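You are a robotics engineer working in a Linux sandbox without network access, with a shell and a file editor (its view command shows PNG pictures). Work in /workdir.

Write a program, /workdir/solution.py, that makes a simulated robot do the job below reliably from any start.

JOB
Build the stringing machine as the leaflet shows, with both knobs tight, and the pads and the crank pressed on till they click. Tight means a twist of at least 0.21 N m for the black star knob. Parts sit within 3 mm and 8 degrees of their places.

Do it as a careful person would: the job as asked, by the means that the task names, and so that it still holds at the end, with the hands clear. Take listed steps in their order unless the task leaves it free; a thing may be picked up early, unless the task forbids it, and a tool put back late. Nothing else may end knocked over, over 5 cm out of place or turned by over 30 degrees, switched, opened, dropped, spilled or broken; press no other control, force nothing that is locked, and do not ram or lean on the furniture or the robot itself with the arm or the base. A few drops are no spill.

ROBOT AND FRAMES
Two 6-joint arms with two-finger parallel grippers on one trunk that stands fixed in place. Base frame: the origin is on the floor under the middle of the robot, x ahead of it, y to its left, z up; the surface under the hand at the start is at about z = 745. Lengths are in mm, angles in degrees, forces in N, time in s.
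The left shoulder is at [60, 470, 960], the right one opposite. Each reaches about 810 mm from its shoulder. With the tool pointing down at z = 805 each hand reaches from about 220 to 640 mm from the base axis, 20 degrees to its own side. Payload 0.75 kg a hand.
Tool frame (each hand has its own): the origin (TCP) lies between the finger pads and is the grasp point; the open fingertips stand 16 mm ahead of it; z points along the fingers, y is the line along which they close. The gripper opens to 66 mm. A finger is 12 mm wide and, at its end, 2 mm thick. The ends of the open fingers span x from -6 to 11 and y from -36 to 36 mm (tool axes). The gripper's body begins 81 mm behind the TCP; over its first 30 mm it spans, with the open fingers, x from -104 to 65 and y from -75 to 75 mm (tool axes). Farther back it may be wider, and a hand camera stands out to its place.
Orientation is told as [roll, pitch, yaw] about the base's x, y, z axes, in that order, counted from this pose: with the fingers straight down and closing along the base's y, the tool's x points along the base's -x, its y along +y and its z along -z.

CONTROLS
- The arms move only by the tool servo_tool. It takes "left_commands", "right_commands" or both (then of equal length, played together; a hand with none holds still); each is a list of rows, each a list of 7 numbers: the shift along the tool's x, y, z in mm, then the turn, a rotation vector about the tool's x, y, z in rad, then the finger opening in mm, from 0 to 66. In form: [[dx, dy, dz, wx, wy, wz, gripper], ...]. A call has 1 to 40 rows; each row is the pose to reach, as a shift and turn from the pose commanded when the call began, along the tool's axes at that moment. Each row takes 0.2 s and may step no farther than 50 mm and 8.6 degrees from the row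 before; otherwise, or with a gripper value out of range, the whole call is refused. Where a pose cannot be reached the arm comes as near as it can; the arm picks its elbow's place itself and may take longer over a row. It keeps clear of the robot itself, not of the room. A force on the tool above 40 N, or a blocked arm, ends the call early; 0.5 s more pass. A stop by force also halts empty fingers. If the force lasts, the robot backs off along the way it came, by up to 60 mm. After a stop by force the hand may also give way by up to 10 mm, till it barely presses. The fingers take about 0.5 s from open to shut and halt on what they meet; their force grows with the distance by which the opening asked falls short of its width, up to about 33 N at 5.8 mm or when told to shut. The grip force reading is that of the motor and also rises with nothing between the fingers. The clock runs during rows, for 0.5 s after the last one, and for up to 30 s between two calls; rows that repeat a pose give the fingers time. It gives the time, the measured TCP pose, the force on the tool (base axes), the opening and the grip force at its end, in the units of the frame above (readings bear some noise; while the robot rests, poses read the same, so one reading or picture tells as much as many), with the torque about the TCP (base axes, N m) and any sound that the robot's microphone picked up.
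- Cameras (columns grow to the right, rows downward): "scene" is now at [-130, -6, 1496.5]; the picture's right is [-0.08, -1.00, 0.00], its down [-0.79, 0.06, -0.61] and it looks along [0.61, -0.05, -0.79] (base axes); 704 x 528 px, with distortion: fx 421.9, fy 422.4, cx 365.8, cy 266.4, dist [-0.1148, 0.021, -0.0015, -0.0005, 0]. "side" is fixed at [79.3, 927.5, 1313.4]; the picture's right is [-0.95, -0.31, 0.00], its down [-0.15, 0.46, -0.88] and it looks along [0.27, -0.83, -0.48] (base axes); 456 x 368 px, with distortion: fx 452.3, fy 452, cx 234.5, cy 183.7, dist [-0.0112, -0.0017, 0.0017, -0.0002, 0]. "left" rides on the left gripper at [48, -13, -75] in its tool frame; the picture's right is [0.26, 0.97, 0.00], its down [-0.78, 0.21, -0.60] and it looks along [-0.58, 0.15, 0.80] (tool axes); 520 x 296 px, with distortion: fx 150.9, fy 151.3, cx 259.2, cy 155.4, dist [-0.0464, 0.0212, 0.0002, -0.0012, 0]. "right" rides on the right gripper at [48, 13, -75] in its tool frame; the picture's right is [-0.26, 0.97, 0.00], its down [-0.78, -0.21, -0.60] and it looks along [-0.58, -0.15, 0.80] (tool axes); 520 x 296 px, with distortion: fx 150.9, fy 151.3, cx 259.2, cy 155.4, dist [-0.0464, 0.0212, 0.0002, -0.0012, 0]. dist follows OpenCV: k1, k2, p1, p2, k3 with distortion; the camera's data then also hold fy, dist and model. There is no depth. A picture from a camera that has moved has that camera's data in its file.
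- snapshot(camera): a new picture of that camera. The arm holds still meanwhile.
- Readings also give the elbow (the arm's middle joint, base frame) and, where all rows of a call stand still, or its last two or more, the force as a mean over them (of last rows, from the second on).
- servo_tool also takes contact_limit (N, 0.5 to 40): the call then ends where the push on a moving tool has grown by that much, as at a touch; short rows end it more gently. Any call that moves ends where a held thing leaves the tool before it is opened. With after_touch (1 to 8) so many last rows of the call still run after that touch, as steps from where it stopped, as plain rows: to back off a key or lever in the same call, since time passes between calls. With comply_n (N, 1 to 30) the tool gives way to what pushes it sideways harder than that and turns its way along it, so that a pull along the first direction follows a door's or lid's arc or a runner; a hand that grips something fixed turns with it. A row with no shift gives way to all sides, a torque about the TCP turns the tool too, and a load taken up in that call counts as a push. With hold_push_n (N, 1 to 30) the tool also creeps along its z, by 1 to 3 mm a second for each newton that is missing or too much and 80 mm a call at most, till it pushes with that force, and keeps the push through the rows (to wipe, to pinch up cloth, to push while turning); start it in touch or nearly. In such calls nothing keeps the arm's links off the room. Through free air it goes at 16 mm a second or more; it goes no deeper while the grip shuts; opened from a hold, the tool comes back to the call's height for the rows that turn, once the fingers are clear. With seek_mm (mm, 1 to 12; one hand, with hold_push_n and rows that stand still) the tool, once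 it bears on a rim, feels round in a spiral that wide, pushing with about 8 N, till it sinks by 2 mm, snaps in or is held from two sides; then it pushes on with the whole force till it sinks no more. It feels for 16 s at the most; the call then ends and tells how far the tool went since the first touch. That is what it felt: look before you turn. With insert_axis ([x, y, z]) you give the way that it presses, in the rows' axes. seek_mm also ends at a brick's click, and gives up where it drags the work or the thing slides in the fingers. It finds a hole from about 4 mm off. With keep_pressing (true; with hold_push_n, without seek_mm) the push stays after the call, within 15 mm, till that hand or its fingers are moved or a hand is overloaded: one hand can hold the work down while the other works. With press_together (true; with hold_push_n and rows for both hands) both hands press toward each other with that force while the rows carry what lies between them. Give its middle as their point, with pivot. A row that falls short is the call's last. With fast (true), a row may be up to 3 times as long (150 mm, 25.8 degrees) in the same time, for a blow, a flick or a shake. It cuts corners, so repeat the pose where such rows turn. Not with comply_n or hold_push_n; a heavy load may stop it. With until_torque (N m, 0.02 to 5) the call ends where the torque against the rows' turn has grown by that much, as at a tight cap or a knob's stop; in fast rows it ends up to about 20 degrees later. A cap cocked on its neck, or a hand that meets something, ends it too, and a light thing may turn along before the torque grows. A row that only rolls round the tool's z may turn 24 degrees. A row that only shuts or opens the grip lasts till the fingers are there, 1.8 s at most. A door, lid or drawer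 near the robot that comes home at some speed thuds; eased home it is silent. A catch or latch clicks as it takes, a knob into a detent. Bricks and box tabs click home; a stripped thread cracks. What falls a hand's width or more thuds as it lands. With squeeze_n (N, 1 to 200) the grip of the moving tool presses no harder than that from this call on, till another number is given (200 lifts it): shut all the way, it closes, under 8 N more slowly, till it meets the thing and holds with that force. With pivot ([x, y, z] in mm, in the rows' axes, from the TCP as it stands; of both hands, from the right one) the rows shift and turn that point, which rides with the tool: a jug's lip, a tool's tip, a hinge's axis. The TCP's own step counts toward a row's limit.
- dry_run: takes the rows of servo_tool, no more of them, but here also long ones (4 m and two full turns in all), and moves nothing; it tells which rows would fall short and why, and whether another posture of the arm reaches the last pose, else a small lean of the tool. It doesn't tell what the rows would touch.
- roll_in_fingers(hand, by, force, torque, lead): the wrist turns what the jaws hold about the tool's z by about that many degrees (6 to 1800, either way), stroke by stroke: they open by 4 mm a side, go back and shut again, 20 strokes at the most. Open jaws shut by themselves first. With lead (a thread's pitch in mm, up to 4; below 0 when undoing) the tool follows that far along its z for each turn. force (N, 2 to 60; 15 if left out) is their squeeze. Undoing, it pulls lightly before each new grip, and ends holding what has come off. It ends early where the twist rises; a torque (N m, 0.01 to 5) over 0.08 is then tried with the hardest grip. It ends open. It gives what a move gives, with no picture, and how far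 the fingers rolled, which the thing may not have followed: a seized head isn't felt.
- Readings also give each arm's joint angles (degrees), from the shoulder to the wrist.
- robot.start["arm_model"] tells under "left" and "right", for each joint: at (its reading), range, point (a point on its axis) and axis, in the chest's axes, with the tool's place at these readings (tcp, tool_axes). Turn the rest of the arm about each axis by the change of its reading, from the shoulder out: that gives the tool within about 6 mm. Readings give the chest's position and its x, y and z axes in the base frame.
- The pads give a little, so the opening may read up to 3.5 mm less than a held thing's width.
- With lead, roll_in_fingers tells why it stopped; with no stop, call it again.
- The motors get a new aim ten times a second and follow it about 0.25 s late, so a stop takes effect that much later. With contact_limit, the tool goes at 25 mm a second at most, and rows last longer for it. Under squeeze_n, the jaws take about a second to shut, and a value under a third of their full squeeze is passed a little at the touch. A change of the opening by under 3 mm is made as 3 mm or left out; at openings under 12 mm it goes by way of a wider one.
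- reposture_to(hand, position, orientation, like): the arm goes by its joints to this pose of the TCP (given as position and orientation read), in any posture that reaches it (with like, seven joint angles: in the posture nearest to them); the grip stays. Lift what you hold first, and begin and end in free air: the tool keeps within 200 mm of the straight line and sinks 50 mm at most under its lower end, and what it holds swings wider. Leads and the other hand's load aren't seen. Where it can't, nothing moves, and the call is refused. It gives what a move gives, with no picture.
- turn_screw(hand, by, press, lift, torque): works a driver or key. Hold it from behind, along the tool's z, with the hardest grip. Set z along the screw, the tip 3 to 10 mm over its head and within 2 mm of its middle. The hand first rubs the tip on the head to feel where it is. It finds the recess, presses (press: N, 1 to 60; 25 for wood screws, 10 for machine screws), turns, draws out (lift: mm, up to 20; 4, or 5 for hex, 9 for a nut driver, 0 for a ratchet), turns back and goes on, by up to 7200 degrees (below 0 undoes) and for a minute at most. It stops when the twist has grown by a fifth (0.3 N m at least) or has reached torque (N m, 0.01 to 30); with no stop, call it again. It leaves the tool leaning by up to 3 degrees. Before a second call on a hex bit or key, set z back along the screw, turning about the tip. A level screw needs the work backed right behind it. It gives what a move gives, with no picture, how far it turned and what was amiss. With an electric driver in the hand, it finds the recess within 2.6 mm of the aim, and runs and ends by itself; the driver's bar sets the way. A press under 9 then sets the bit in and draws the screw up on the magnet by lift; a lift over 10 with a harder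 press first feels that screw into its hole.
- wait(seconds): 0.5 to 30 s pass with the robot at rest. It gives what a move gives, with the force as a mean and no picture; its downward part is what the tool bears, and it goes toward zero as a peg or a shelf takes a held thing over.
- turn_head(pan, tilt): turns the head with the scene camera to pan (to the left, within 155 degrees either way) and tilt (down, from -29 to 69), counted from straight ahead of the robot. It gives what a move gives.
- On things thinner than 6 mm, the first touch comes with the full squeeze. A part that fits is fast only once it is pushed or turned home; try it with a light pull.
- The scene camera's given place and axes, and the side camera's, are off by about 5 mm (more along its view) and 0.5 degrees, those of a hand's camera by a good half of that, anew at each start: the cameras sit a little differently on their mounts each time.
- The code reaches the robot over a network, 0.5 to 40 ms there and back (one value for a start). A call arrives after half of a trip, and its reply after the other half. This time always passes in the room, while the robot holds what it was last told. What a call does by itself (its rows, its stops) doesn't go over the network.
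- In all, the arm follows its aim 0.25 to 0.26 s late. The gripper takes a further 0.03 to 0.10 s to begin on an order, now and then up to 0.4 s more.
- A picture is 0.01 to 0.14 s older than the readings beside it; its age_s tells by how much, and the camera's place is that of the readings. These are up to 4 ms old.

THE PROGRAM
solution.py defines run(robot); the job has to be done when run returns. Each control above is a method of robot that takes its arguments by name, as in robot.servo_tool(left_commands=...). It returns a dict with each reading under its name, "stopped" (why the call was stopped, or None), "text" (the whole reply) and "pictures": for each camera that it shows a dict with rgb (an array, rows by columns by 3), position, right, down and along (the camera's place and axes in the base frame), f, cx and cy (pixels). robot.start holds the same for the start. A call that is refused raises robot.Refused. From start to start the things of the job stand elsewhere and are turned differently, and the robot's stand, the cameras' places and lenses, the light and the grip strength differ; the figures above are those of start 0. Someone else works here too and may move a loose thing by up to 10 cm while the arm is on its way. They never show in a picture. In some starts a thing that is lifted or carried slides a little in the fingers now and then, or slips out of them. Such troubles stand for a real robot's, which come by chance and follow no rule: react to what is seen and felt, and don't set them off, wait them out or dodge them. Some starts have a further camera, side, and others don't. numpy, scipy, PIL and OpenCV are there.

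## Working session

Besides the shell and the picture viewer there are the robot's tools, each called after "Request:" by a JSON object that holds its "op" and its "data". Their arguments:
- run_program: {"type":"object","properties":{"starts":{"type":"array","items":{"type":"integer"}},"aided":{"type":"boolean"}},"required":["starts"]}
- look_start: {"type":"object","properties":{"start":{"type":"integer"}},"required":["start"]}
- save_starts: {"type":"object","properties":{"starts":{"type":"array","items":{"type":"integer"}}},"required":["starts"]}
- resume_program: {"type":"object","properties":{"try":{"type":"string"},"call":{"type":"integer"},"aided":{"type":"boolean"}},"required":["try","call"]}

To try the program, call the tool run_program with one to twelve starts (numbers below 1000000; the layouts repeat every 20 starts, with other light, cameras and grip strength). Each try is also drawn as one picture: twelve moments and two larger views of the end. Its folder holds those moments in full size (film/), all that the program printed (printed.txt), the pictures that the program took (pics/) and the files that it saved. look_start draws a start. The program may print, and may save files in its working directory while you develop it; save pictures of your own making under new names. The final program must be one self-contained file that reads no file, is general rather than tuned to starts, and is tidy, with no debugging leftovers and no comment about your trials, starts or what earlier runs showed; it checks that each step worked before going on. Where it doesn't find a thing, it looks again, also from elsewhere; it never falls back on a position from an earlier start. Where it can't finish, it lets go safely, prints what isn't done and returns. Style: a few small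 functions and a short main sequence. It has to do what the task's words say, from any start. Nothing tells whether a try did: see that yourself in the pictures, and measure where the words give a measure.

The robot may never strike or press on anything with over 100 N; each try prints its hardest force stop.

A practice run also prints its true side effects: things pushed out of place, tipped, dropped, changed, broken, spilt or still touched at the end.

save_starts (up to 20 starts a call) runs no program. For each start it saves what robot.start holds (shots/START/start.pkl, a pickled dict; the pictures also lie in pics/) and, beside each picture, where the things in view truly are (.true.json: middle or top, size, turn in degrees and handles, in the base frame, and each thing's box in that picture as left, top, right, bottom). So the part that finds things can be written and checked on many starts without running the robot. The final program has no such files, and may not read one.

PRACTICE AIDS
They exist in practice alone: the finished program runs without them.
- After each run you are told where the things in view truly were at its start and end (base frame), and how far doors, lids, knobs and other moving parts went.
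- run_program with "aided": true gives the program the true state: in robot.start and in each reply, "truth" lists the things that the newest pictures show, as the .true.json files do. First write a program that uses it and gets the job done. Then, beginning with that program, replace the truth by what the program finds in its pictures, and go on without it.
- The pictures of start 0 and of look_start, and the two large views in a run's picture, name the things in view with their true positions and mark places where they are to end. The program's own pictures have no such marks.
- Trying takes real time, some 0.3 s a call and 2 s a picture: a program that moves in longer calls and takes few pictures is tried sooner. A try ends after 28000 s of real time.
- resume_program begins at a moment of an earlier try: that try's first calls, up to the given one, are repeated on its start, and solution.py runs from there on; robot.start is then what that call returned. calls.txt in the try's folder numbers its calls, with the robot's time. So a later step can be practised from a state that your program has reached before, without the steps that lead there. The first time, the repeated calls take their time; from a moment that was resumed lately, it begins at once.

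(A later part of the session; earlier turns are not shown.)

Request:
{"op": "run_program", "data": {"starts": [41,42,43,45,46,47,48,49,50,51], "aided": true}}

```text
start 41: the program ran to its end; ended at 2926 s after 1023 calls; force stops 1, the hardest at 40 N; side effects: none; picture: runs/028_start41/film.png
truly, at the start (base frame, mm): white bearing ring middle [271.0, 392.0, 758.0], turned -53.0 degrees; turntable bar middle [339.0, 0.0, 786.0], turned 106.0 degrees; yellow lock pin middle [313.0, 297.0, 775.0], turned 96.0 degrees; black tower middle [435.0, 438.0, 773.0], turned 83.0 degrees; support fork middle [638.0, 312.0, 763.0], turned -84.0 degrees; black tower middle [421.0, -476.0, 776.0], turned -59.0 degrees; support fork middle [597.0, -343.0, 765.0], turned -100.0 degrees; toothed wheel middle [320.0, -325.0, 759.0], turned 44.0 degrees; green string drum middle [435.0, -320.0, 771.0], turned 89.0 degrees; black star knob middle [464.0, 329.0, 765.0], turned 161.0 degrees; red side pad middle [370.0, 296.0, 764.0], turned -42.0 degrees; red side pad middle [309.0, 215.0, 755.0], turned 140.0 degrees; black star knob middle [451.0, -393.0, 765.0], turned 89.0 degrees; red side pad middle [278.0, -507.0, 754.0], turned -39.0 degrees; red side pad middle [311.0, -422.0, 764.0], turned -17.0 degrees; winding crank middle [370.0, -424.0, 774.0], turned -91.0 degrees
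truly, at the end (base frame, mm): white bearing ring middle [486.0, 25.0, 785.0], turned 59.0 degrees; turntable bar middle [487.0, 25.0, 832.0], turned 88.0 degrees; yellow lock pin middle [485.0, -35.0, 804.0], turned -76.0 degrees; black tower middle [492.0, 175.0, 827.0], turned 0.0 degrees; support fork middle [492.0, 166.0, 861.0], turned -87.0 degrees; black tower middle [481.0, -125.0, 827.0], turned 177.0 degrees; support fork middle [481.0, -116.0, 861.0], turned 89.0 degrees; toothed wheel middle [320.0, -325.0, 759.0], turned 44.0 degrees; green string drum middle [435.0, -320.0, 771.0], turned 89.0 degrees; black star knob middle [492.0, 175.0, 871.0], turned 123.0 degrees; red side pad middle [610.0, 68.0, 754.0], turned 26.0 degrees; red side pad middle [539.0, 102.0, 789.0], turned 113.0 degrees; black star knob middle [481.0, -125.0, 871.0], turned 121.0 degrees; red side pad middle [412.0, -81.0, 870.0], turned -137.0 degrees; red side pad middle [552.0, -84.0, 870.0], turned -146.0 degrees; winding crank middle [371.0, -424.0, 774.0], turned -91.0 degrees
774 trying again: the pad doesn't go on
816 trying again: the fingers closed to 0 mm on the pad
909 trying again: the pad isn't in its place
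1000 trying again: the pad isn't in its place
1021 trying again: no pad could be taken
1021 trying again: no pad could be taken
1021 trying again: no pad could be taken
1021 trying again: no pad could be taken
1021 trying again: no pad could be taken
1021 trying again: no pad could be taken
1023 not done: pad, pad, wheel, drum, crank
calls 1023 robot 2926 s real 2322 s

start 42: the program did not end by itself; ended at 654 s after 259 calls; force stops 0; side effects: none; picture: runs/028_start42/film.png
truly, at the start (base frame, mm): white bearing ring middle [380.0, 423.0, 760.0], turned 2.0 degrees; turntable bar middle [311.0, -78.0, 786.0], turned -81.0 degrees; yellow lock pin middle [484.0, 374.0, 775.0], turned 153.0 degrees; black tower middle [297.0, 444.0, 773.0], turned -31.0 degrees; support fork middle [601.0, 345.0, 765.0], turned 80.0 degrees; black tower middle [481.0, -454.0, 776.0], turned -58.0 degrees; support fork middle [591.0, -459.0, 765.0], turned 177.0 degrees; toothed wheel middle [355.0, -313.0, 759.0], turned 88.0 degrees; green string drum middle [431.0, -311.0, 771.0], turned 91.0 degrees; black star knob middle [294.0, 293.0, 765.0], turned 140.0 degrees; red side pad middle [467.0, 323.0, 764.0], turned 30.0 degrees; red side pad middle [382.0, 336.0, 764.0], turned -53.0 degrees; black star knob middle [438.0, -382.0, 765.0], turned 91.0 degrees; red side pad middle [285.0, -304.0, 764.0], turned 8.0 degrees; red side pad middle [288.0, -514.0, 754.0], turned -2.0 degrees; winding crank middle [358.0, -483.0, 762.0], turned 78.0 degrees
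truly, at the end (base frame, mm): white bearing ring middle [240.0, 366.0, 771.0], turned 60.0 degrees; turntable bar middle [311.0, -78.0, 786.0], turned -81.0 degrees; yellow lock pin middle [483.0, 373.0, 775.0], turned 153.0 degrees; black tower middle [296.0, 444.0, 773.0], turned -32.0 degrees; support fork middle [600.0, 344.0, 765.0], turned 80.0 degrees; black tower middle [481.0, -454.0, 776.0], turned -58.0 degrees; support fork middle [591.0, -459.0, 765.0], turned 177.0 degrees; toothed wheel middle [355.0, -313.0, 759.0], turned 88.0 degrees; green string drum middle [431.0, -311.0, 771.0], turned 91.0 degrees; black star knob middle [293.0, 292.0, 765.0], turned 140.0 degrees; red side pad middle [466.0, 322.0, 764.0], turned 30.0 degrees; red side pad middle [381.0, 335.0, 764.0], turned -53.0 degrees; black star knob middle [438.0, -382.0, 765.0], turned 91.0 degrees; red side pad middle [285.0, -304.0, 764.0], turned 8.0 degrees; red side pad middle [288.0, -514.0, 754.0], turned -2.0 degrees; winding crank middle [358.0, -483.0, 762.0], turned 78.0 degrees
106 trying again: the ring doesn't go on
123 trying again: the ring is no longer where it was
185 trying again: no ring could be taken

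start 43: the program ran to its end; ended at 4216 s after 1549 calls; force stops 1, the hardest at 40 N; side effects: none; picture: runs/028_start43/film.png
truly, at the start (base frame, mm): white bearing ring middle [425.0, 370.0, 760.0], turned 93.0 degrees; turntable bar middle [320.0, 58.0, 786.0], turned -111.0 degrees; yellow lock pin middle [340.0, 396.0, 775.0], turned 66.0 degrees; black tower middle [391.0, 434.0, 776.0], turned 115.0 degrees; support fork middle [570.0, 453.0, 765.0], turned 15.0 degrees; black tower middle [446.0, -363.0, 776.0], turned 90.0 degrees; support fork middle [610.0, -361.0, 765.0], turned -131.0 degrees; toothed wheel middle [340.0, -252.0, 759.0], turned 41.0 degrees; green string drum middle [436.0, -224.0, 771.0], turned 90.0 degrees; black star knob middle [280.0, 476.0, 765.0], turned 12.0 degrees; red side pad middle [281.0, 354.0, 764.0], turned -11.0 degrees; red side pad middle [324.0, 467.0, 764.0], turned -7.0 degrees; black star knob middle [441.0, -295.0, 765.0], turned 90.0 degrees; red side pad middle [313.0, -335.0, 764.0], turned -158.0 degrees; red side pad middle [397.0, -413.0, 755.0], turned 85.0 degrees; winding crank middle [526.0, -230.0, 764.0], turned 25.0 degrees
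truly, at the end (base frame, mm): white bearing ring middle [487.0, 125.0, 785.0], turned 82.0 degrees; turntable bar middle [487.0, 125.0, 832.0], turned -90.0 degrees; yellow lock pin middle [487.0, 65.0, 804.0], turned 99.0 degrees; black tower middle [487.0, 275.0, 827.0], turned 90.0 degrees; support fork middle [487.0, 266.0, 861.0], turned -90.0 degrees; black tower middle [486.0, -26.0, 827.0], turned -2.0 degrees; support fork middle [486.0, -16.0, 861.0], turned 96.0 degrees; toothed wheel middle [486.0, -112.0, 829.0], turned -65.0 degrees; green string drum middle [487.0, -112.0, 851.0], turned -136.0 degrees; black star knob middle [487.0, 275.0, 871.0], turned -56.0 degrees; red side pad middle [417.0, 233.0, 870.0], turned -88.0 degrees; red side pad middle [557.0, 232.0, 870.0], turned -36.0 degrees; black star knob middle [487.0, -25.0, 871.0], turned 0.0 degrees; red side pad middle [413.0, 9.0, 870.0], turned 79.0 degrees; red side pad middle [552.0, 24.0, 870.0], turned 61.0 degrees; winding crank middle [486.0, -136.0, 889.0], turned -90.0 degrees
341 trying again: the fingers closed to 0 mm on the fork
840 trying again: the pad isn't in its place
1020 trying again: the pad doesn't go on
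1200 trying again: the pad doesn't go on
1315 trying again: the pad isn't in its place
1549 the stringing machine is built
calls 1549 robot 4216 s real 3458 s

start 45: the program ran to its end; ended at 2279 s after 805 calls; force stops 0; side effects: none; picture: runs/028_start45/film.png
truly, at the start (base frame, mm): white bearing ring middle [425.0, 144.0, 760.0], turned -97.0 degrees; turntable bar middle [279.0, -162.0, 786.0], turned -77.0 degrees; yellow lock pin middle [298.0, 225.0, 775.0], turned 64.0 degrees; black tower middle [380.0, 343.0, 773.0], turned 95.0 degrees; support fork middle [567.0, 290.0, 765.0], turned 79.0 degrees; black tower middle [399.0, -560.0, 776.0], turned 86.0 degrees; support fork middle [526.0, -590.0, 765.0], turned 121.0 degrees; toothed wheel middle [291.0, -420.0, 759.0], turned -58.0 degrees; green string drum middle [399.0, -420.0, 771.0], turned 86.0 degrees; black star knob middle [254.0, 135.0, 765.0], turned -110.0 degrees; red side pad middle [313.0, 139.0, 764.0], turned 57.0 degrees; red side pad middle [352.0, 235.0, 764.0], turned 111.0 degrees; black star knob middle [399.0, -491.0, 765.0], turned 86.0 degrees; red side pad middle [238.0, -577.0, 764.0], turned 117.0 degrees; red side pad middle [240.0, -508.0, 764.0], turned 176.0 degrees; winding crank middle [331.0, -583.0, 764.0], turned -20.0 degrees
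truly, at the end (base frame, mm): white bearing ring middle [436.0, -75.0, 785.0], turned -69.0 degrees; turntable bar middle [437.0, -76.0, 832.0], turned -92.0 degrees; yellow lock pin middle [436.0, -135.0, 804.0], turned -77.0 degrees; black tower middle [442.0, 74.0, 827.0], turned -92.0 degrees; support fork middle [442.0, 66.0, 861.0], turned -86.0 degrees; black tower middle [431.0, -225.0, 827.0], turned -1.0 degrees; support fork middle [432.0, -216.0, 861.0], turned 88.0 degrees; toothed wheel middle [292.0, -420.0, 759.0], turned -59.0 degrees; green string drum middle [400.0, -421.0, 771.0], turned 86.0 degrees; black star knob middle [442.0, 74.0, 871.0], turned -58.0 degrees; red side pad middle [515.0, 37.0, 870.0], turned -44.0 degrees; red side pad middle [477.0, -8.0, 788.0], turned 146.0 degrees; black star knob middle [432.0, -225.0, 871.0], turned 60.0 degrees; red side pad middle [363.0, -180.0, 870.0], turned 83.0 degrees; red side pad middle [503.0, -186.0, 870.0], turned 129.0 degrees; winding crank middle [333.0, -584.0, 764.0], turned -20.0 degrees
739 trying again: the pad isn't in its place
803 trying again: no pad could be taken
803 trying again: no pad could be taken
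803 trying again: no pad could be taken
803 trying again: no pad could be taken
803 trying again: no pad could be taken
803 trying again: no pad could be taken
803 trying again: no pad could be taken
803 trying again: no pad could be taken
803 trying again: no pad could be taken
803 trying again: no pad could be taken
805 not done: pad, wheel, drum, crank
calls 805 robot 2279 s real 1808 s

start 46: the program ran to its end; ended at 1632 s after 593 calls; force stops 1, the hardest at 40 N; side effects: none; picture: runs/028_start46/film.png
truly, at the start (base frame, mm): white bearing ring middle [293.0, 328.0, 759.0], turned -114.0 degrees; turntable bar middle [289.0, 34.0, 786.0], turned -87.0 degrees; yellow lock pin middle [391.0, 220.0, 766.0], turned -124.0 degrees; black tower middle [458.0, 420.0, 776.0], turned -94.0 degrees; support fork middle [587.0, 309.0, 765.0], turned 18.0 degrees; black tower middle [385.0, -422.0, 776.0], turned 11.0 degrees; support fork middle [576.0, -409.0, 765.0], turned 75.0 degrees; toothed wheel middle [347.0, -321.0, 759.0], turned 88.0 degrees; green string drum middle [442.0, -324.0, 771.0], turned 88.0 degrees; black star knob middle [425.0, 336.0, 765.0], turned 14.0 degrees; red side pad middle [296.0, 442.0, 754.0], turned -172.0 degrees; red side pad middle [326.0, 235.0, 764.0], turned 128.0 degrees; black star knob middle [453.0, -382.0, 765.0], turned -147.0 degrees; red side pad middle [305.0, -388.0, 764.0], turned 75.0 degrees; red side pad middle [252.0, -470.0, 754.0], turned -95.0 degrees; winding crank middle [314.0, -484.0, 761.0], turned -93.0 degrees
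truly, at the end (base frame, mm): white bearing ring middle [487.0, 25.0, 785.0], turned 39.0 degrees; turntable bar middle [487.0, 25.0, 832.0], turned -92.0 degrees; yellow lock pin middle [486.0, -35.0, 804.0], turned -99.0 degrees; black tower middle [491.0, 175.0, 827.0], turned -92.0 degrees; support fork middle [491.0, 166.0, 861.0], turned -91.0 degrees; black tower middle [482.0, -125.0, 827.0], turned -89.0 degrees; support fork middle [481.0, -117.0, 861.0], turned 93.0 degrees; toothed wheel middle [347.0, -321.0, 759.0], turned 88.0 degrees; green string drum middle [442.0, -324.0, 771.0], turned 88.0 degrees; black star knob middle [492.0, 175.0, 871.0], turned -1.0 degrees; red side pad middle [296.0, 442.0, 754.0], turned -172.0 degrees; red side pad middle [326.0, 235.0, 764.0], turned 128.0 degrees; black star knob middle [320.0, -30.0, 756.0], turned 179.0 degrees; red side pad middle [305.0, -388.0, 764.0], turned 75.0 degrees; red side pad middle [252.0, -470.0, 754.0], turned -95.0 degrees; winding crank middle [314.0, -484.0, 761.0], turned -93.0 degrees
490 trying again: the knob doesn't go on
521 trying again: the right arm has no clear way
530 trying again: the right arm has no clear way
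541 trying again: the right arm has no clear way
549 trying again: the right arm has no clear way
558 trying again: the right arm has no clear way
566 trying again: the right arm has no clear way
573 trying again: the right arm has no clear way
579 trying again: the right arm has no clear way
591 trying again: the right arm has no clear way
593 not done: knob, pad, pad, pad, pad, wheel, drum, crank
calls 593 robot 1632 s real 1148 s

start 47: the program did not end by itself; ended at 1265 s after 456 calls; force stops 0; side effects: none; picture: runs/028_start47/film.png
truly, at the start (base frame, mm): white bearing ring middle [439.0, 310.0, 760.0], turned 90.0 degrees; turntable bar middle [330.0, -8.0, 786.0], turned 95.0 degrees; yellow lock pin middle [410.0, 391.0, 775.0], turned -59.0 degrees; black tower middle [404.0, 490.0, 773.0], turned -44.0 degrees; support fork middle [565.0, 354.0, 765.0], turned -87.0 degrees; black tower middle [325.0, -393.0, 776.0], turned 176.0 degrees; support fork middle [588.0, -346.0, 765.0], turned 105.0 degrees; toothed wheel middle [337.0, -264.0, 759.0], turned 91.0 degrees; green string drum middle [432.0, -263.0, 771.0], turned 91.0 degrees; black star knob middle [286.0, 388.0, 765.0], turned 131.0 degrees; red side pad middle [377.0, 351.0, 764.0], turned 18.0 degrees; red side pad middle [346.0, 421.0, 764.0], turned 87.0 degrees; black star knob middle [458.0, -426.0, 765.0], turned -153.0 degrees; red side pad middle [253.0, -330.0, 754.0], turned -98.0 degrees; red side pad middle [249.0, -307.0, 754.0], turned 94.0 degrees; winding crank middle [392.0, -342.0, 764.0], turned -162.0 degrees
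truly, at the end (base frame, mm): white bearing ring middle [485.0, 75.0, 785.0], turned -93.0 degrees; turntable bar middle [485.0, 75.0, 832.0], turned 51.0 degrees; yellow lock pin middle [700.0, 108.0, 755.0], turned 172.0 degrees; black tower middle [404.0, 490.0, 773.0], turned -44.0 degrees; support fork middle [565.0, 354.0, 765.0], turned -87.0 degrees; black tower middle [325.0, -393.0, 776.0], turned 176.0 degrees; support fork middle [588.0, -346.0, 765.0], turned 105.0 degrees; toothed wheel middle [337.0, -264.0, 759.0], turned 91.0 degrees; green string drum middle [432.0, -263.0, 771.0], turned 91.0 degrees; black star knob middle [286.0, 388.0, 765.0], turned 131.0 degrees; red side pad middle [377.0, 351.0, 764.0], turned 18.0 degrees; red side pad middle [346.0, 421.0, 764.0], turned 87.0 degrees; black star knob middle [458.0, -426.0, 765.0], turned -153.0 degrees; red side pad middle [253.0, -330.0, 754.0], turned -98.0 degrees; red side pad middle [249.0, -307.0, 754.0], turned 94.0 degrees; winding crank middle [392.0, -342.0, 764.0], turned -162.0 degrees
167 trying again: the pin doesn't go on
225 trying again: the pin doesn't go on
292 trying again: the pin doesn't go on
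311 trying again: the pin is no longer where it was
396 trying again: the pin isn't in its place
444 trying again: the pin isn't in its place

start 48: the program ran to its end; ended at 2619 s after 933 calls; force stops 0; side effects: none; picture: runs/028_start48/film.png
truly, at the start (base frame, mm): white bearing ring middle [240.0, 342.0, 760.0], turned 173.0 degrees; turntable bar middle [268.0, -10.0, 786.0], turned -89.0 degrees; yellow lock pin middle [355.0, 286.0, 766.0], turned -125.0 degrees; black tower middle [389.0, 466.0, 776.0], turned 3.0 degrees; support fork middle [609.0, 403.0, 760.0], turned 149.0 degrees; black tower middle [390.0, -398.0, 776.0], turned 89.0 degrees; support fork middle [521.0, -298.0, 765.0], turned 94.0 degrees; toothed wheel middle [287.0, -257.0, 759.0], turned 89.0 degrees; green string drum middle [382.0, -259.0, 771.0], turned 89.0 degrees; black star knob middle [224.0, 427.0, 756.0], turned -140.0 degrees; red side pad middle [371.0, 382.0, 764.0], turned -158.0 degrees; red side pad middle [338.0, 382.0, 764.0], turned -97.0 degrees; black star knob middle [386.0, -330.0, 765.0], turned 89.0 degrees; red side pad middle [229.0, -280.0, 764.0], turned -165.0 degrees; red side pad middle [206.0, -429.0, 754.0], turned 114.0 degrees; winding crank middle [324.0, -326.0, 764.0], turned 9.0 degrees
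truly, at the end (base frame, mm): white bearing ring middle [436.0, 75.0, 785.0], turned -78.0 degrees; turntable bar middle [437.0, 75.0, 832.0], turned -90.0 degrees; yellow lock pin middle [436.0, 15.0, 804.0], turned 164.0 degrees; black tower middle [438.0, 225.0, 827.0], turned -1.0 degrees; support fork middle [438.0, 216.0, 861.0], turned -91.0 degrees; black tower middle [436.0, -75.0, 827.0], turned -1.0 degrees; support fork middle [436.0, -66.0, 861.0], turned 90.0 degrees; toothed wheel middle [436.0, -162.0, 829.0], turned 91.0 degrees; green string drum middle [436.0, -162.0, 851.0], turned 106.0 degrees; black star knob middle [438.0, 225.0, 871.0], turned -177.0 degrees; red side pad middle [508.0, 182.0, 870.0], turned -173.0 degrees; red side pad middle [368.0, 183.0, 870.0], turned -117.0 degrees; black star knob middle [435.0, -75.0, 871.0], turned 125.0 degrees; red side pad middle [506.0, -33.0, 870.0], turned 44.0 degrees; red side pad middle [366.0, -32.0, 870.0], turned 18.0 degrees; winding crank middle [436.0, -186.0, 889.0], turned -90.0 degrees
189 trying again: the tower is no longer where it was
933 the stringing machine is built
calls 933 robot 2619 s real 1935 s

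start 49: the program ran to its end; ended at 4182 s after 1450 calls; force stops 1, the hardest at 40 N; side effects: none; picture: runs/028_start49/film.png
truly, at the start (base frame, mm): white bearing ring middle [460.0, 416.0, 760.0], turned 72.0 degrees; turntable bar middle [345.0, 8.0, 786.0], turned -96.0 degrees; yellow lock pin middle [414.0, 268.0, 755.0], turned 7.0 degrees; black tower middle [297.0, 464.0, 776.0], turned 99.0 degrees; support fork middle [613.0, 380.0, 765.0], turned 51.0 degrees; black tower middle [461.0, -403.0, 776.0], turned 15.0 degrees; support fork middle [569.0, -302.0, 765.0], turned -178.0 degrees; toothed wheel middle [369.0, -296.0, 759.0], turned -176.0 degrees; green string drum middle [436.0, -274.0, 771.0], turned 90.0 degrees; black star knob middle [295.0, 403.0, 765.0], turned 168.0 degrees; red side pad middle [380.0, 362.0, 764.0], turned -152.0 degrees; red side pad middle [457.0, 344.0, 764.0], turned 139.0 degrees; black star knob middle [441.0, -345.0, 765.0], turned 90.0 degrees; red side pad middle [287.0, -315.0, 764.0], turned -37.0 degrees; red side pad middle [347.0, -466.0, 755.0], turned 92.0 degrees; winding crank middle [374.0, -379.0, 774.0], turned -90.0 degrees
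truly, at the end (base frame, mm): white bearing ring middle [487.0, 75.0, 785.0], turned 15.0 degrees; turntable bar middle [487.0, 74.0, 832.0], turned -92.0 degrees; yellow lock pin middle [486.0, 15.0, 804.0], turned -90.0 degrees; black tower middle [491.0, 224.0, 827.0], turned 88.0 degrees; support fork middle [491.0, 215.0, 861.0], turned -93.0 degrees; black tower middle [482.0, -76.0, 827.0], turned -94.0 degrees; support fork middle [481.0, -67.0, 861.0], turned 94.0 degrees; toothed wheel middle [369.0, -296.0, 759.0], turned -176.0 degrees; green string drum middle [436.0, -274.0, 771.0], turned 90.0 degrees; black star knob middle [492.0, 224.0, 871.0], turned 124.0 degrees; red side pad middle [380.0, 363.0, 764.0], turned -152.0 degrees; red side pad middle [340.0, 64.0, 755.0], turned 137.0 degrees; black star knob middle [482.0, -76.0, 871.0], turned 64.0 degrees; red side pad middle [549.0, -29.0, 870.0], turned -32.0 degrees; red side pad middle [409.0, -39.0, 870.0], turned 8.0 degrees; winding crank middle [374.0, -379.0, 774.0], turned -90.0 degrees
701 trying again: the pad doesn't go on
769 trying again: the pad doesn't go on
846 trying again: the pad doesn't go on
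921 trying again: the pad doesn't go on
999 trying again: the pad doesn't go on
1076 trying again: the pad doesn't go on
1151 trying again: the pad doesn't go on
1229 trying again: the pad isn't in its place
1350 trying again: the right arm has no clear way
1448 trying again: the right arm has no clear way
1450 not done: pad, pad, pad, wheel, drum, crank
calls 1450 robot 4182 s real 3312 s

start 50: the program ran to its end; ended at 3062 s after 1060 calls; force stops 0; side effects: none; picture: runs/028_start50/film.png
truly, at the start (base frame, mm): white bearing ring middle [349.0, 379.0, 759.0], turned 9.0 degrees; turntable bar middle [256.0, -141.0, 786.0], turned -83.0 degrees; yellow lock pin middle [241.0, 287.0, 775.0], turned 155.0 degrees; black tower middle [417.0, 366.0, 776.0], turned -172.0 degrees; support fork middle [574.0, 233.0, 764.0], turned 95.0 degrees; black tower middle [400.0, -518.0, 776.0], turned 92.0 degrees; support fork middle [558.0, -487.0, 765.0], turned -100.0 degrees; toothed wheel middle [290.0, -384.0, 759.0], turned 92.0 degrees; green string drum middle [385.0, -380.0, 771.0], turned 92.0 degrees; black star knob middle [257.0, 340.0, 765.0], turned 179.0 degrees; red side pad middle [301.0, 152.0, 754.0], turned 2.0 degrees; red side pad middle [313.0, 293.0, 764.0], turned 111.0 degrees; black star knob middle [393.0, -451.0, 765.0], turned 92.0 degrees; red side pad middle [236.0, -385.0, 764.0], turned 34.0 degrees; red side pad middle [257.0, -544.0, 764.0], turned -135.0 degrees; winding crank middle [336.0, -495.0, 764.0], turned 84.0 degrees
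truly, at the end (base frame, mm): white bearing ring middle [436.0, -25.0, 785.0], turned 154.0 degrees; turntable bar middle [436.0, -25.0, 832.0], turned -91.0 degrees; yellow lock pin middle [436.0, -85.0, 804.0], turned -55.0 degrees; black tower middle [438.0, 125.0, 827.0], turned 179.0 degrees; support fork middle [438.0, 116.0, 861.0], turned -85.0 degrees; black tower middle [434.0, -175.0, 827.0], turned -1.0 degrees; support fork middle [434.0, -166.0, 861.0], turned 89.0 degrees; toothed wheel middle [436.0, -262.0, 829.0], turned 100.0 degrees; green string drum middle [436.0, -261.0, 851.0], turned 106.0 degrees; black star knob middle [438.0, 125.0, 871.0], turned -176.0 degrees; red side pad middle [511.0, 89.0, 870.0], turned 3.0 degrees; red side pad middle [371.0, 78.0, 870.0], turned 77.0 degrees; black star knob middle [434.0, -175.0, 871.0], turned 60.0 degrees; red side pad middle [505.0, -134.0, 870.0], turned -72.0 degrees; red side pad middle [365.0, -132.0, 870.0], turned 147.0 degrees; winding crank middle [436.0, -286.0, 889.0], turned -90.0 degrees
722 trying again: the pad doesn't go on
823 trying again: the pad doesn't go on
1060 the stringing machine is built
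calls 1060 robot 3062 s real 2251 s

start 51: the program did not end by itself; ended at 592 s after 212 calls; force stops 0; side effects: sm bearing on the floor; picture: runs/028_start51/film.png
truly, at the start (base frame, mm): white bearing ring middle [485.0, 331.0, 760.0], turned 151.0 degrees; turntable bar middle [381.0, 66.0, 786.0], turned -105.0 degrees; yellow lock pin middle [375.0, 353.0, 775.0], turned 135.0 degrees; black tower middle [448.0, 415.0, 776.0], turned -3.0 degrees; support fork middle [673.0, 414.0, 765.0], turned 120.0 degrees; black tower middle [491.0, -428.0, 776.0], turned 86.0 degrees; support fork middle [653.0, -374.0, 765.0], turned 64.0 degrees; toothed wheel middle [407.0, -308.0, 759.0], turned 84.0 degrees; green string drum middle [490.0, -289.0, 771.0], turned 86.0 degrees; black star knob middle [391.0, 274.0, 757.0], turned -92.0 degrees; red side pad middle [516.0, 426.0, 764.0], turned -162.0 degrees; red side pad middle [334.0, 443.0, 764.0], turned -30.0 degrees; black star knob middle [490.0, -360.0, 765.0], turned 86.0 degrees; red side pad middle [356.0, -421.0, 764.0], turned 86.0 degrees; red side pad middle [310.0, -279.0, 754.0], turned 83.0 degrees; winding crank middle [421.0, -390.0, 774.0], turned -94.0 degrees
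truly, at the end (base frame, mm): white bearing ring middle [271.0, 74.0, 6.0], turned -72.0 degrees; turntable bar middle [381.0, 66.0, 786.0], turned -105.0 degrees; yellow lock pin middle [375.0, 353.0, 775.0], turned 135.0 degrees; black tower middle [448.0, 415.0, 776.0], turned -3.0 degrees; support fork middle [673.0, 414.0, 765.0], turned 120.0 degrees; black tower middle [491.0, -428.0, 776.0], turned 86.0 degrees; support fork middle [653.0, -374.0, 765.0], turned 64.0 degrees; toothed wheel middle [407.0, -308.0, 759.0], turned 84.0 degrees; green string drum middle [490.0, -289.0, 771.0], turned 86.0 degrees; black star knob middle [391.0, 274.0, 757.0], turned -92.0 degrees; red side pad middle [516.0, 426.0, 764.0], turned -162.0 degrees; red side pad middle [334.0, 443.0, 764.0], turned -30.0 degrees; black star knob middle [490.0, -360.0, 765.0], turned 86.0 degrees; red side pad middle [356.0, -421.0, 764.0], turned 86.0 degrees; red side pad middle [310.0, -279.0, 754.0], turned 83.0 degrees; winding crank middle [421.0, -390.0, 774.0], turned -94.0 degrees
109 trying again: the ring isn't in its place
171 trying again: the ring doesn't go on
187 trying again: the ring is no longer where it was
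```

```bash
cd /workdir; free -g | head -2; dmesg 2>/dev/null | tail -3; for s in 42 51; do echo == $s; sed -n '2,$p' runs/028_start$s/trace.txt | head -24 | cut -c1-150; done; echo == 47; sed -n '2,32p' runs/028_start47/trace.txt | cut -c1-150; tail -2 runs/028_start4{2,7}/printed.txt runs/028_start51/printed.txt | cut -c1-200
```

```text
               total        used        free      shared  buff/cache   available
Mem:               3           0           3           0           0           3
== 42
66/191 ===== ring
73/229 take ring left True merit 0.91 lean 20 open 66 gap 52.4 [389.9 430.  760. ]
76/245  sight in_hand [-0.2  0.5 -0.6  0.  -1.  -0.1] view [ 0.6  0.2  0.5 -0.  -0.  -0.1]
80/251  hover lean 20 [ 0.3 -0.8  0.1 -0.2 -0.   0.1]
82/258    > the left : [-0.5, 0.1, -5.7] stop 3 (left hand): sank; 
83/260  lower False [ 1.3 -2.8 25.8 -0.8 -0.5 -0.4] F[-13.8  15.6  27. ]
87/264  sight in_hand [ -3.6   0.1  -3.1   0.  -19.2   0. ] view [ 0.6  0.1  0.1 -0.1 -0.  -0.1]
90/276  hover lean 39 [-0.6 -0.   0.5 -0.3 -0.5 -0. ]
92/281  lower False [ 2.5 -9.1 18.4 -1.9 -1.5 -0.4] F[-9.   7.9 13.9]
95/286  sight in_hand [-0.3  0.4  0.7  0.  -1.   0. ] view [ 0.8  0.2  0.2 -0.  -0.1 -0.1]
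102/297  hover lean 40 [-1.8 -2.1  0.  -0.2  0.1  0.3]
104/311    > the left : [4.0, -3.0, -18.6] stop 3 (left hand): sank; 
105/313  lower False [  2.3 -11.9   8.   -1.   -0.4   0.4] F[-2.7  1.9  9.3]
106/317 PRINT trying again: the ring doesn't go on
110/334  sight in_hand [-0.   0.6 -2.4  0.  -1.2  0. ] view [-0.4  0.  -0.1  0.   0.  -0. ]
113/339  hover lean 41 [ 0.2 -0.3 -0.6 -0.2 -0.   0. ]
116/344 put [251.5 370.7 745. ] [0. 0. 1.]
123/364 PRINT trying again: the ring is no longer where it was
131/377 found 4 views [] missing ['ring']
139/388 found 4 views [] missing ['ring']
185/496 found 20 views [] missing ['ring']
185/496 PRINT trying again: no ring could be taken
195/526 found 4 views [] missing ['ring']
209/547 found 7 views [] missing ['ring']
== 51
68/198 ===== ring
79/246 take ring left True merit 0.91 lean 20 open 66 gap 51.2 [485.9 328.4 760. ]
82/258  sight in_hand [ 0.1 -0.1  0.2  0.1 -0.6  0.1] view [ 0.1 -0.8  0.9 -0.2 -0.  -0. ]
87/265  hover lean 20 [ 0.4  0.5  0.2 -0.1  0.2 -0.3]
89/284    > the left : [0.4, 0.8, 0.0]
89/284  lower False [ 3.2 -0.9 38.3 -1.2 -1.2 -0.9] F[-8.5  5.5  6.4]
93/287  sight in_hand [-0.1 -0.  -0.   0.1 -0.4  0. ] view [ 0.3 -0.3  1.2 -0.1 -0.  -0. ]
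100/298  hover lean 20 [-0.4 -0.8 -0.8 -0.   0.  -0. ]
102/307    > the left : [-1.7, -4.8, -37.5] stop 3 (left hand): sank; 
102/307  lower True [ 0.6 -7.9  0.9 -0.6 -0.3 -1.2] F[ 1.6 -1.5  1.5]
109/319 PRINT trying again: the ring isn't in its place
125/358 found 6 views [('ring', 541, 72, 785, 0.77)] missing []
134/387 take ring left True merit 0.75 lean 20 open 66 gap 52.8 [540.1  72.7 784.7]
136/388  sight in_hand [-0.3 -0.   1.5 -0.2 -0.8  0. ] view [ 0.5 -0.1  1.1 -0.  -0.  -0.1]
143/399  hover lean 19 [ 1.1  0.8  0.7  0.1 -0.1  0. ]
145/417    > the left : [0.7, 0.1, 0.0]
145/417  lower False [ 3.5 -0.6 37.7 -0.9 -1.2 -0.8] F[0.1 1.  8.3]
149/421  sight in_hand [-0.1  0.1  0.2 -0.  -0.2 -0. ] view [ 0.6 -0.   1.1 -0.  -0.  -0. ]
156/431  hover lean 18 [ 0.8  0.2  1.6 -0.1  0.   0. ]
158/450    > the left : [0.0, 1.0, -0.1]
158/450  lower False [ 3.  -0.6 37.4 -0.9 -1.  -0.4] F[-6.9  7.   8. ]
162/453  sight in_hand [-0.   0.  -0.   0.1 -0.3 -0.1] view [ 0.4 -0.2  1.  -0.1  0.  -0.1]
168/462  hover lean 18 [-0.2 -0.3 -0.8  0.  -0.1 -0.1]
170/481    > the left : [0.7, -0.1, -0.1]
== 47
66/188 ===== ring
75/231 take ring left True merit 0.90 lean 10 open 66 gap 51.6 [434.7 332.2 760. ]
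78/245  sight in_hand [ 0.6  0.5  0.9  0.1 -1.4 -0. ] view [-0.4  0.   0.3  0.1  0.1 -0.1]
82/251  hover lean 11 [-0.4  0.7 -0.7  0.   0.   0.1]
84/255  lower True [-1.  -0.1  0.8  0.1 -0.   0.3] F[-10.   10.4   6.9]
90/266 gauge ring 0.9 [ 0.3  0.2  0.   0.  -0.  -0. ] m 0.79 T[ 1.2 -2.4  0.3] y-87 t0
90/266 ===== bar
97/282 take bar left True merit 0.73 lean 10 open 66 gap 47.8 [326.5  13.4 786. ]
99/288  sight in_hand [ 0.2  0.7 -0.1  0.3 -0.3 -0.2] view [-0.4 -0.4  1.  -0.2  0.   0.1]
106/299  hover lean 9 [ 1.3  3.7 -3.7 -0.   0.2  0.4]
108/302  lower True [-0.5  1.   1.1 -0.1  0.   0.1] F[-5.3  5.3 -2.2]
114/315 gauge bar 1.1 [-0.2  0.3  0.   0.  -0.   0.3] m 0.75 T[ 1.1 -1.9  0.3] y90 t0
114/315 ===== straighten
118/324 gauge bar 1.1 [-0.1  0.3  0.   0.  -0.   0.4] m 0.77 T[ 1.2 -1.8  0.3] y90 t0
118/324 straighten True
118/324 ===== pin
128/347 take pin left True merit 0.60 lean 19 open 38 gap 18.4 [406.6 413.5 775. ]
131/363  sight in_hand [ 1.8  0.  -3.7  0.1 -0.4  0. ] view [ 0.4  0.1  0.3 -0.  -0.  -0.1]
138/374  hover lean 20 [ 0.3 -1.2  1.6 -0.1 -0.3 -0.3]
141/394    > the left : [0.7, 0.8, -0.5]
141/394  lower False [ 0.6  0.   8.7 -0.8 -0.3 -1. ] F[ 6.4 -4.7  8.8]
145/398  sight in_hand [ 0.6 -0.  -0.3  0.   0.9  0. ] view [ 0.4 -0.   0.6 -0.1 -0.  -0.1]
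152/409  hover lean 19 [-0.5 -1.2  3.6 -0.1 -0.3  0.1]
154/419    > the left : [-9.4, 3.5, -12.7] stop 3 (left hand): sank; 
156/438    > the left : [3.5, 4.1, -6.7] stop 3 (left hand): sank; 
156/438  lower False [-4.1  0.4 10.  -1.8 -4.9  2.6] F[-5.7  5.6  0.6]
160/443  sight in_hand [-2.3  0.2  3.2  0.1 -1.9  0. ] view [ 0.5  0.1  0.4 -0.  -0.  -0.1]
164/450  hover lean 21 [-0.4 -0.5 -0.5  0.2  0.2 -0. ]
166/468    > the left : [-0.9, -0.8, -0.1]
166/468  lower False [ 1.8 -5.3 26.6 -1.6 -1.  -1. ] F[ 4.9 -4.6  8.1]
167/470 PRINT trying again: the pin doesn't go ontail: option used in invalid context -- 2
```

```bash
cd /workdir && ls && wc -l src/*.py dbg.py
```

```text
ba.py
ba2.py
dbg.py
dev.py
ds.py
ed.py
fake.py
found.pkl
geo.py
init.pkl
layouts.pkl
lib.py
mk.sh
o1.txt
o2.txt
off.py
pics
runs
rv.py
s1.pkl
s2.pkl
s3.pkl
shots
shp0.py
solution.py
src
src_bak1
src_bak2
start0
t1.py
t10.py
t11.py
t2.py
t3.py
t4.py
t5.py
t6.py
t7.py
t8.py
t9.py
v
vw.py
x1.py
x2.py
x3.py
x4.py
x4lib.py
x4run.py
x5.py
x5lib.py
x5run.py
x6lib.py
x6run.py
x7run.py
x8run.py
x9.py
xlib.py
   186 src/a_geom.py
   202 src/b_view.py
    53 src/c_kin.py
    61 src/d_shapes.py
   181 src/e_arm.py
   127 src/f_base.py
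   187 src/g_world.py
    75 src/h_kinds.py
   193 src/h_search.py
   220 src/i_plan.py
    55 src/j_steps.py
   169 src/k_hands.py
   241 src/l_build.py
    88 dbg.py
  2038 total
```

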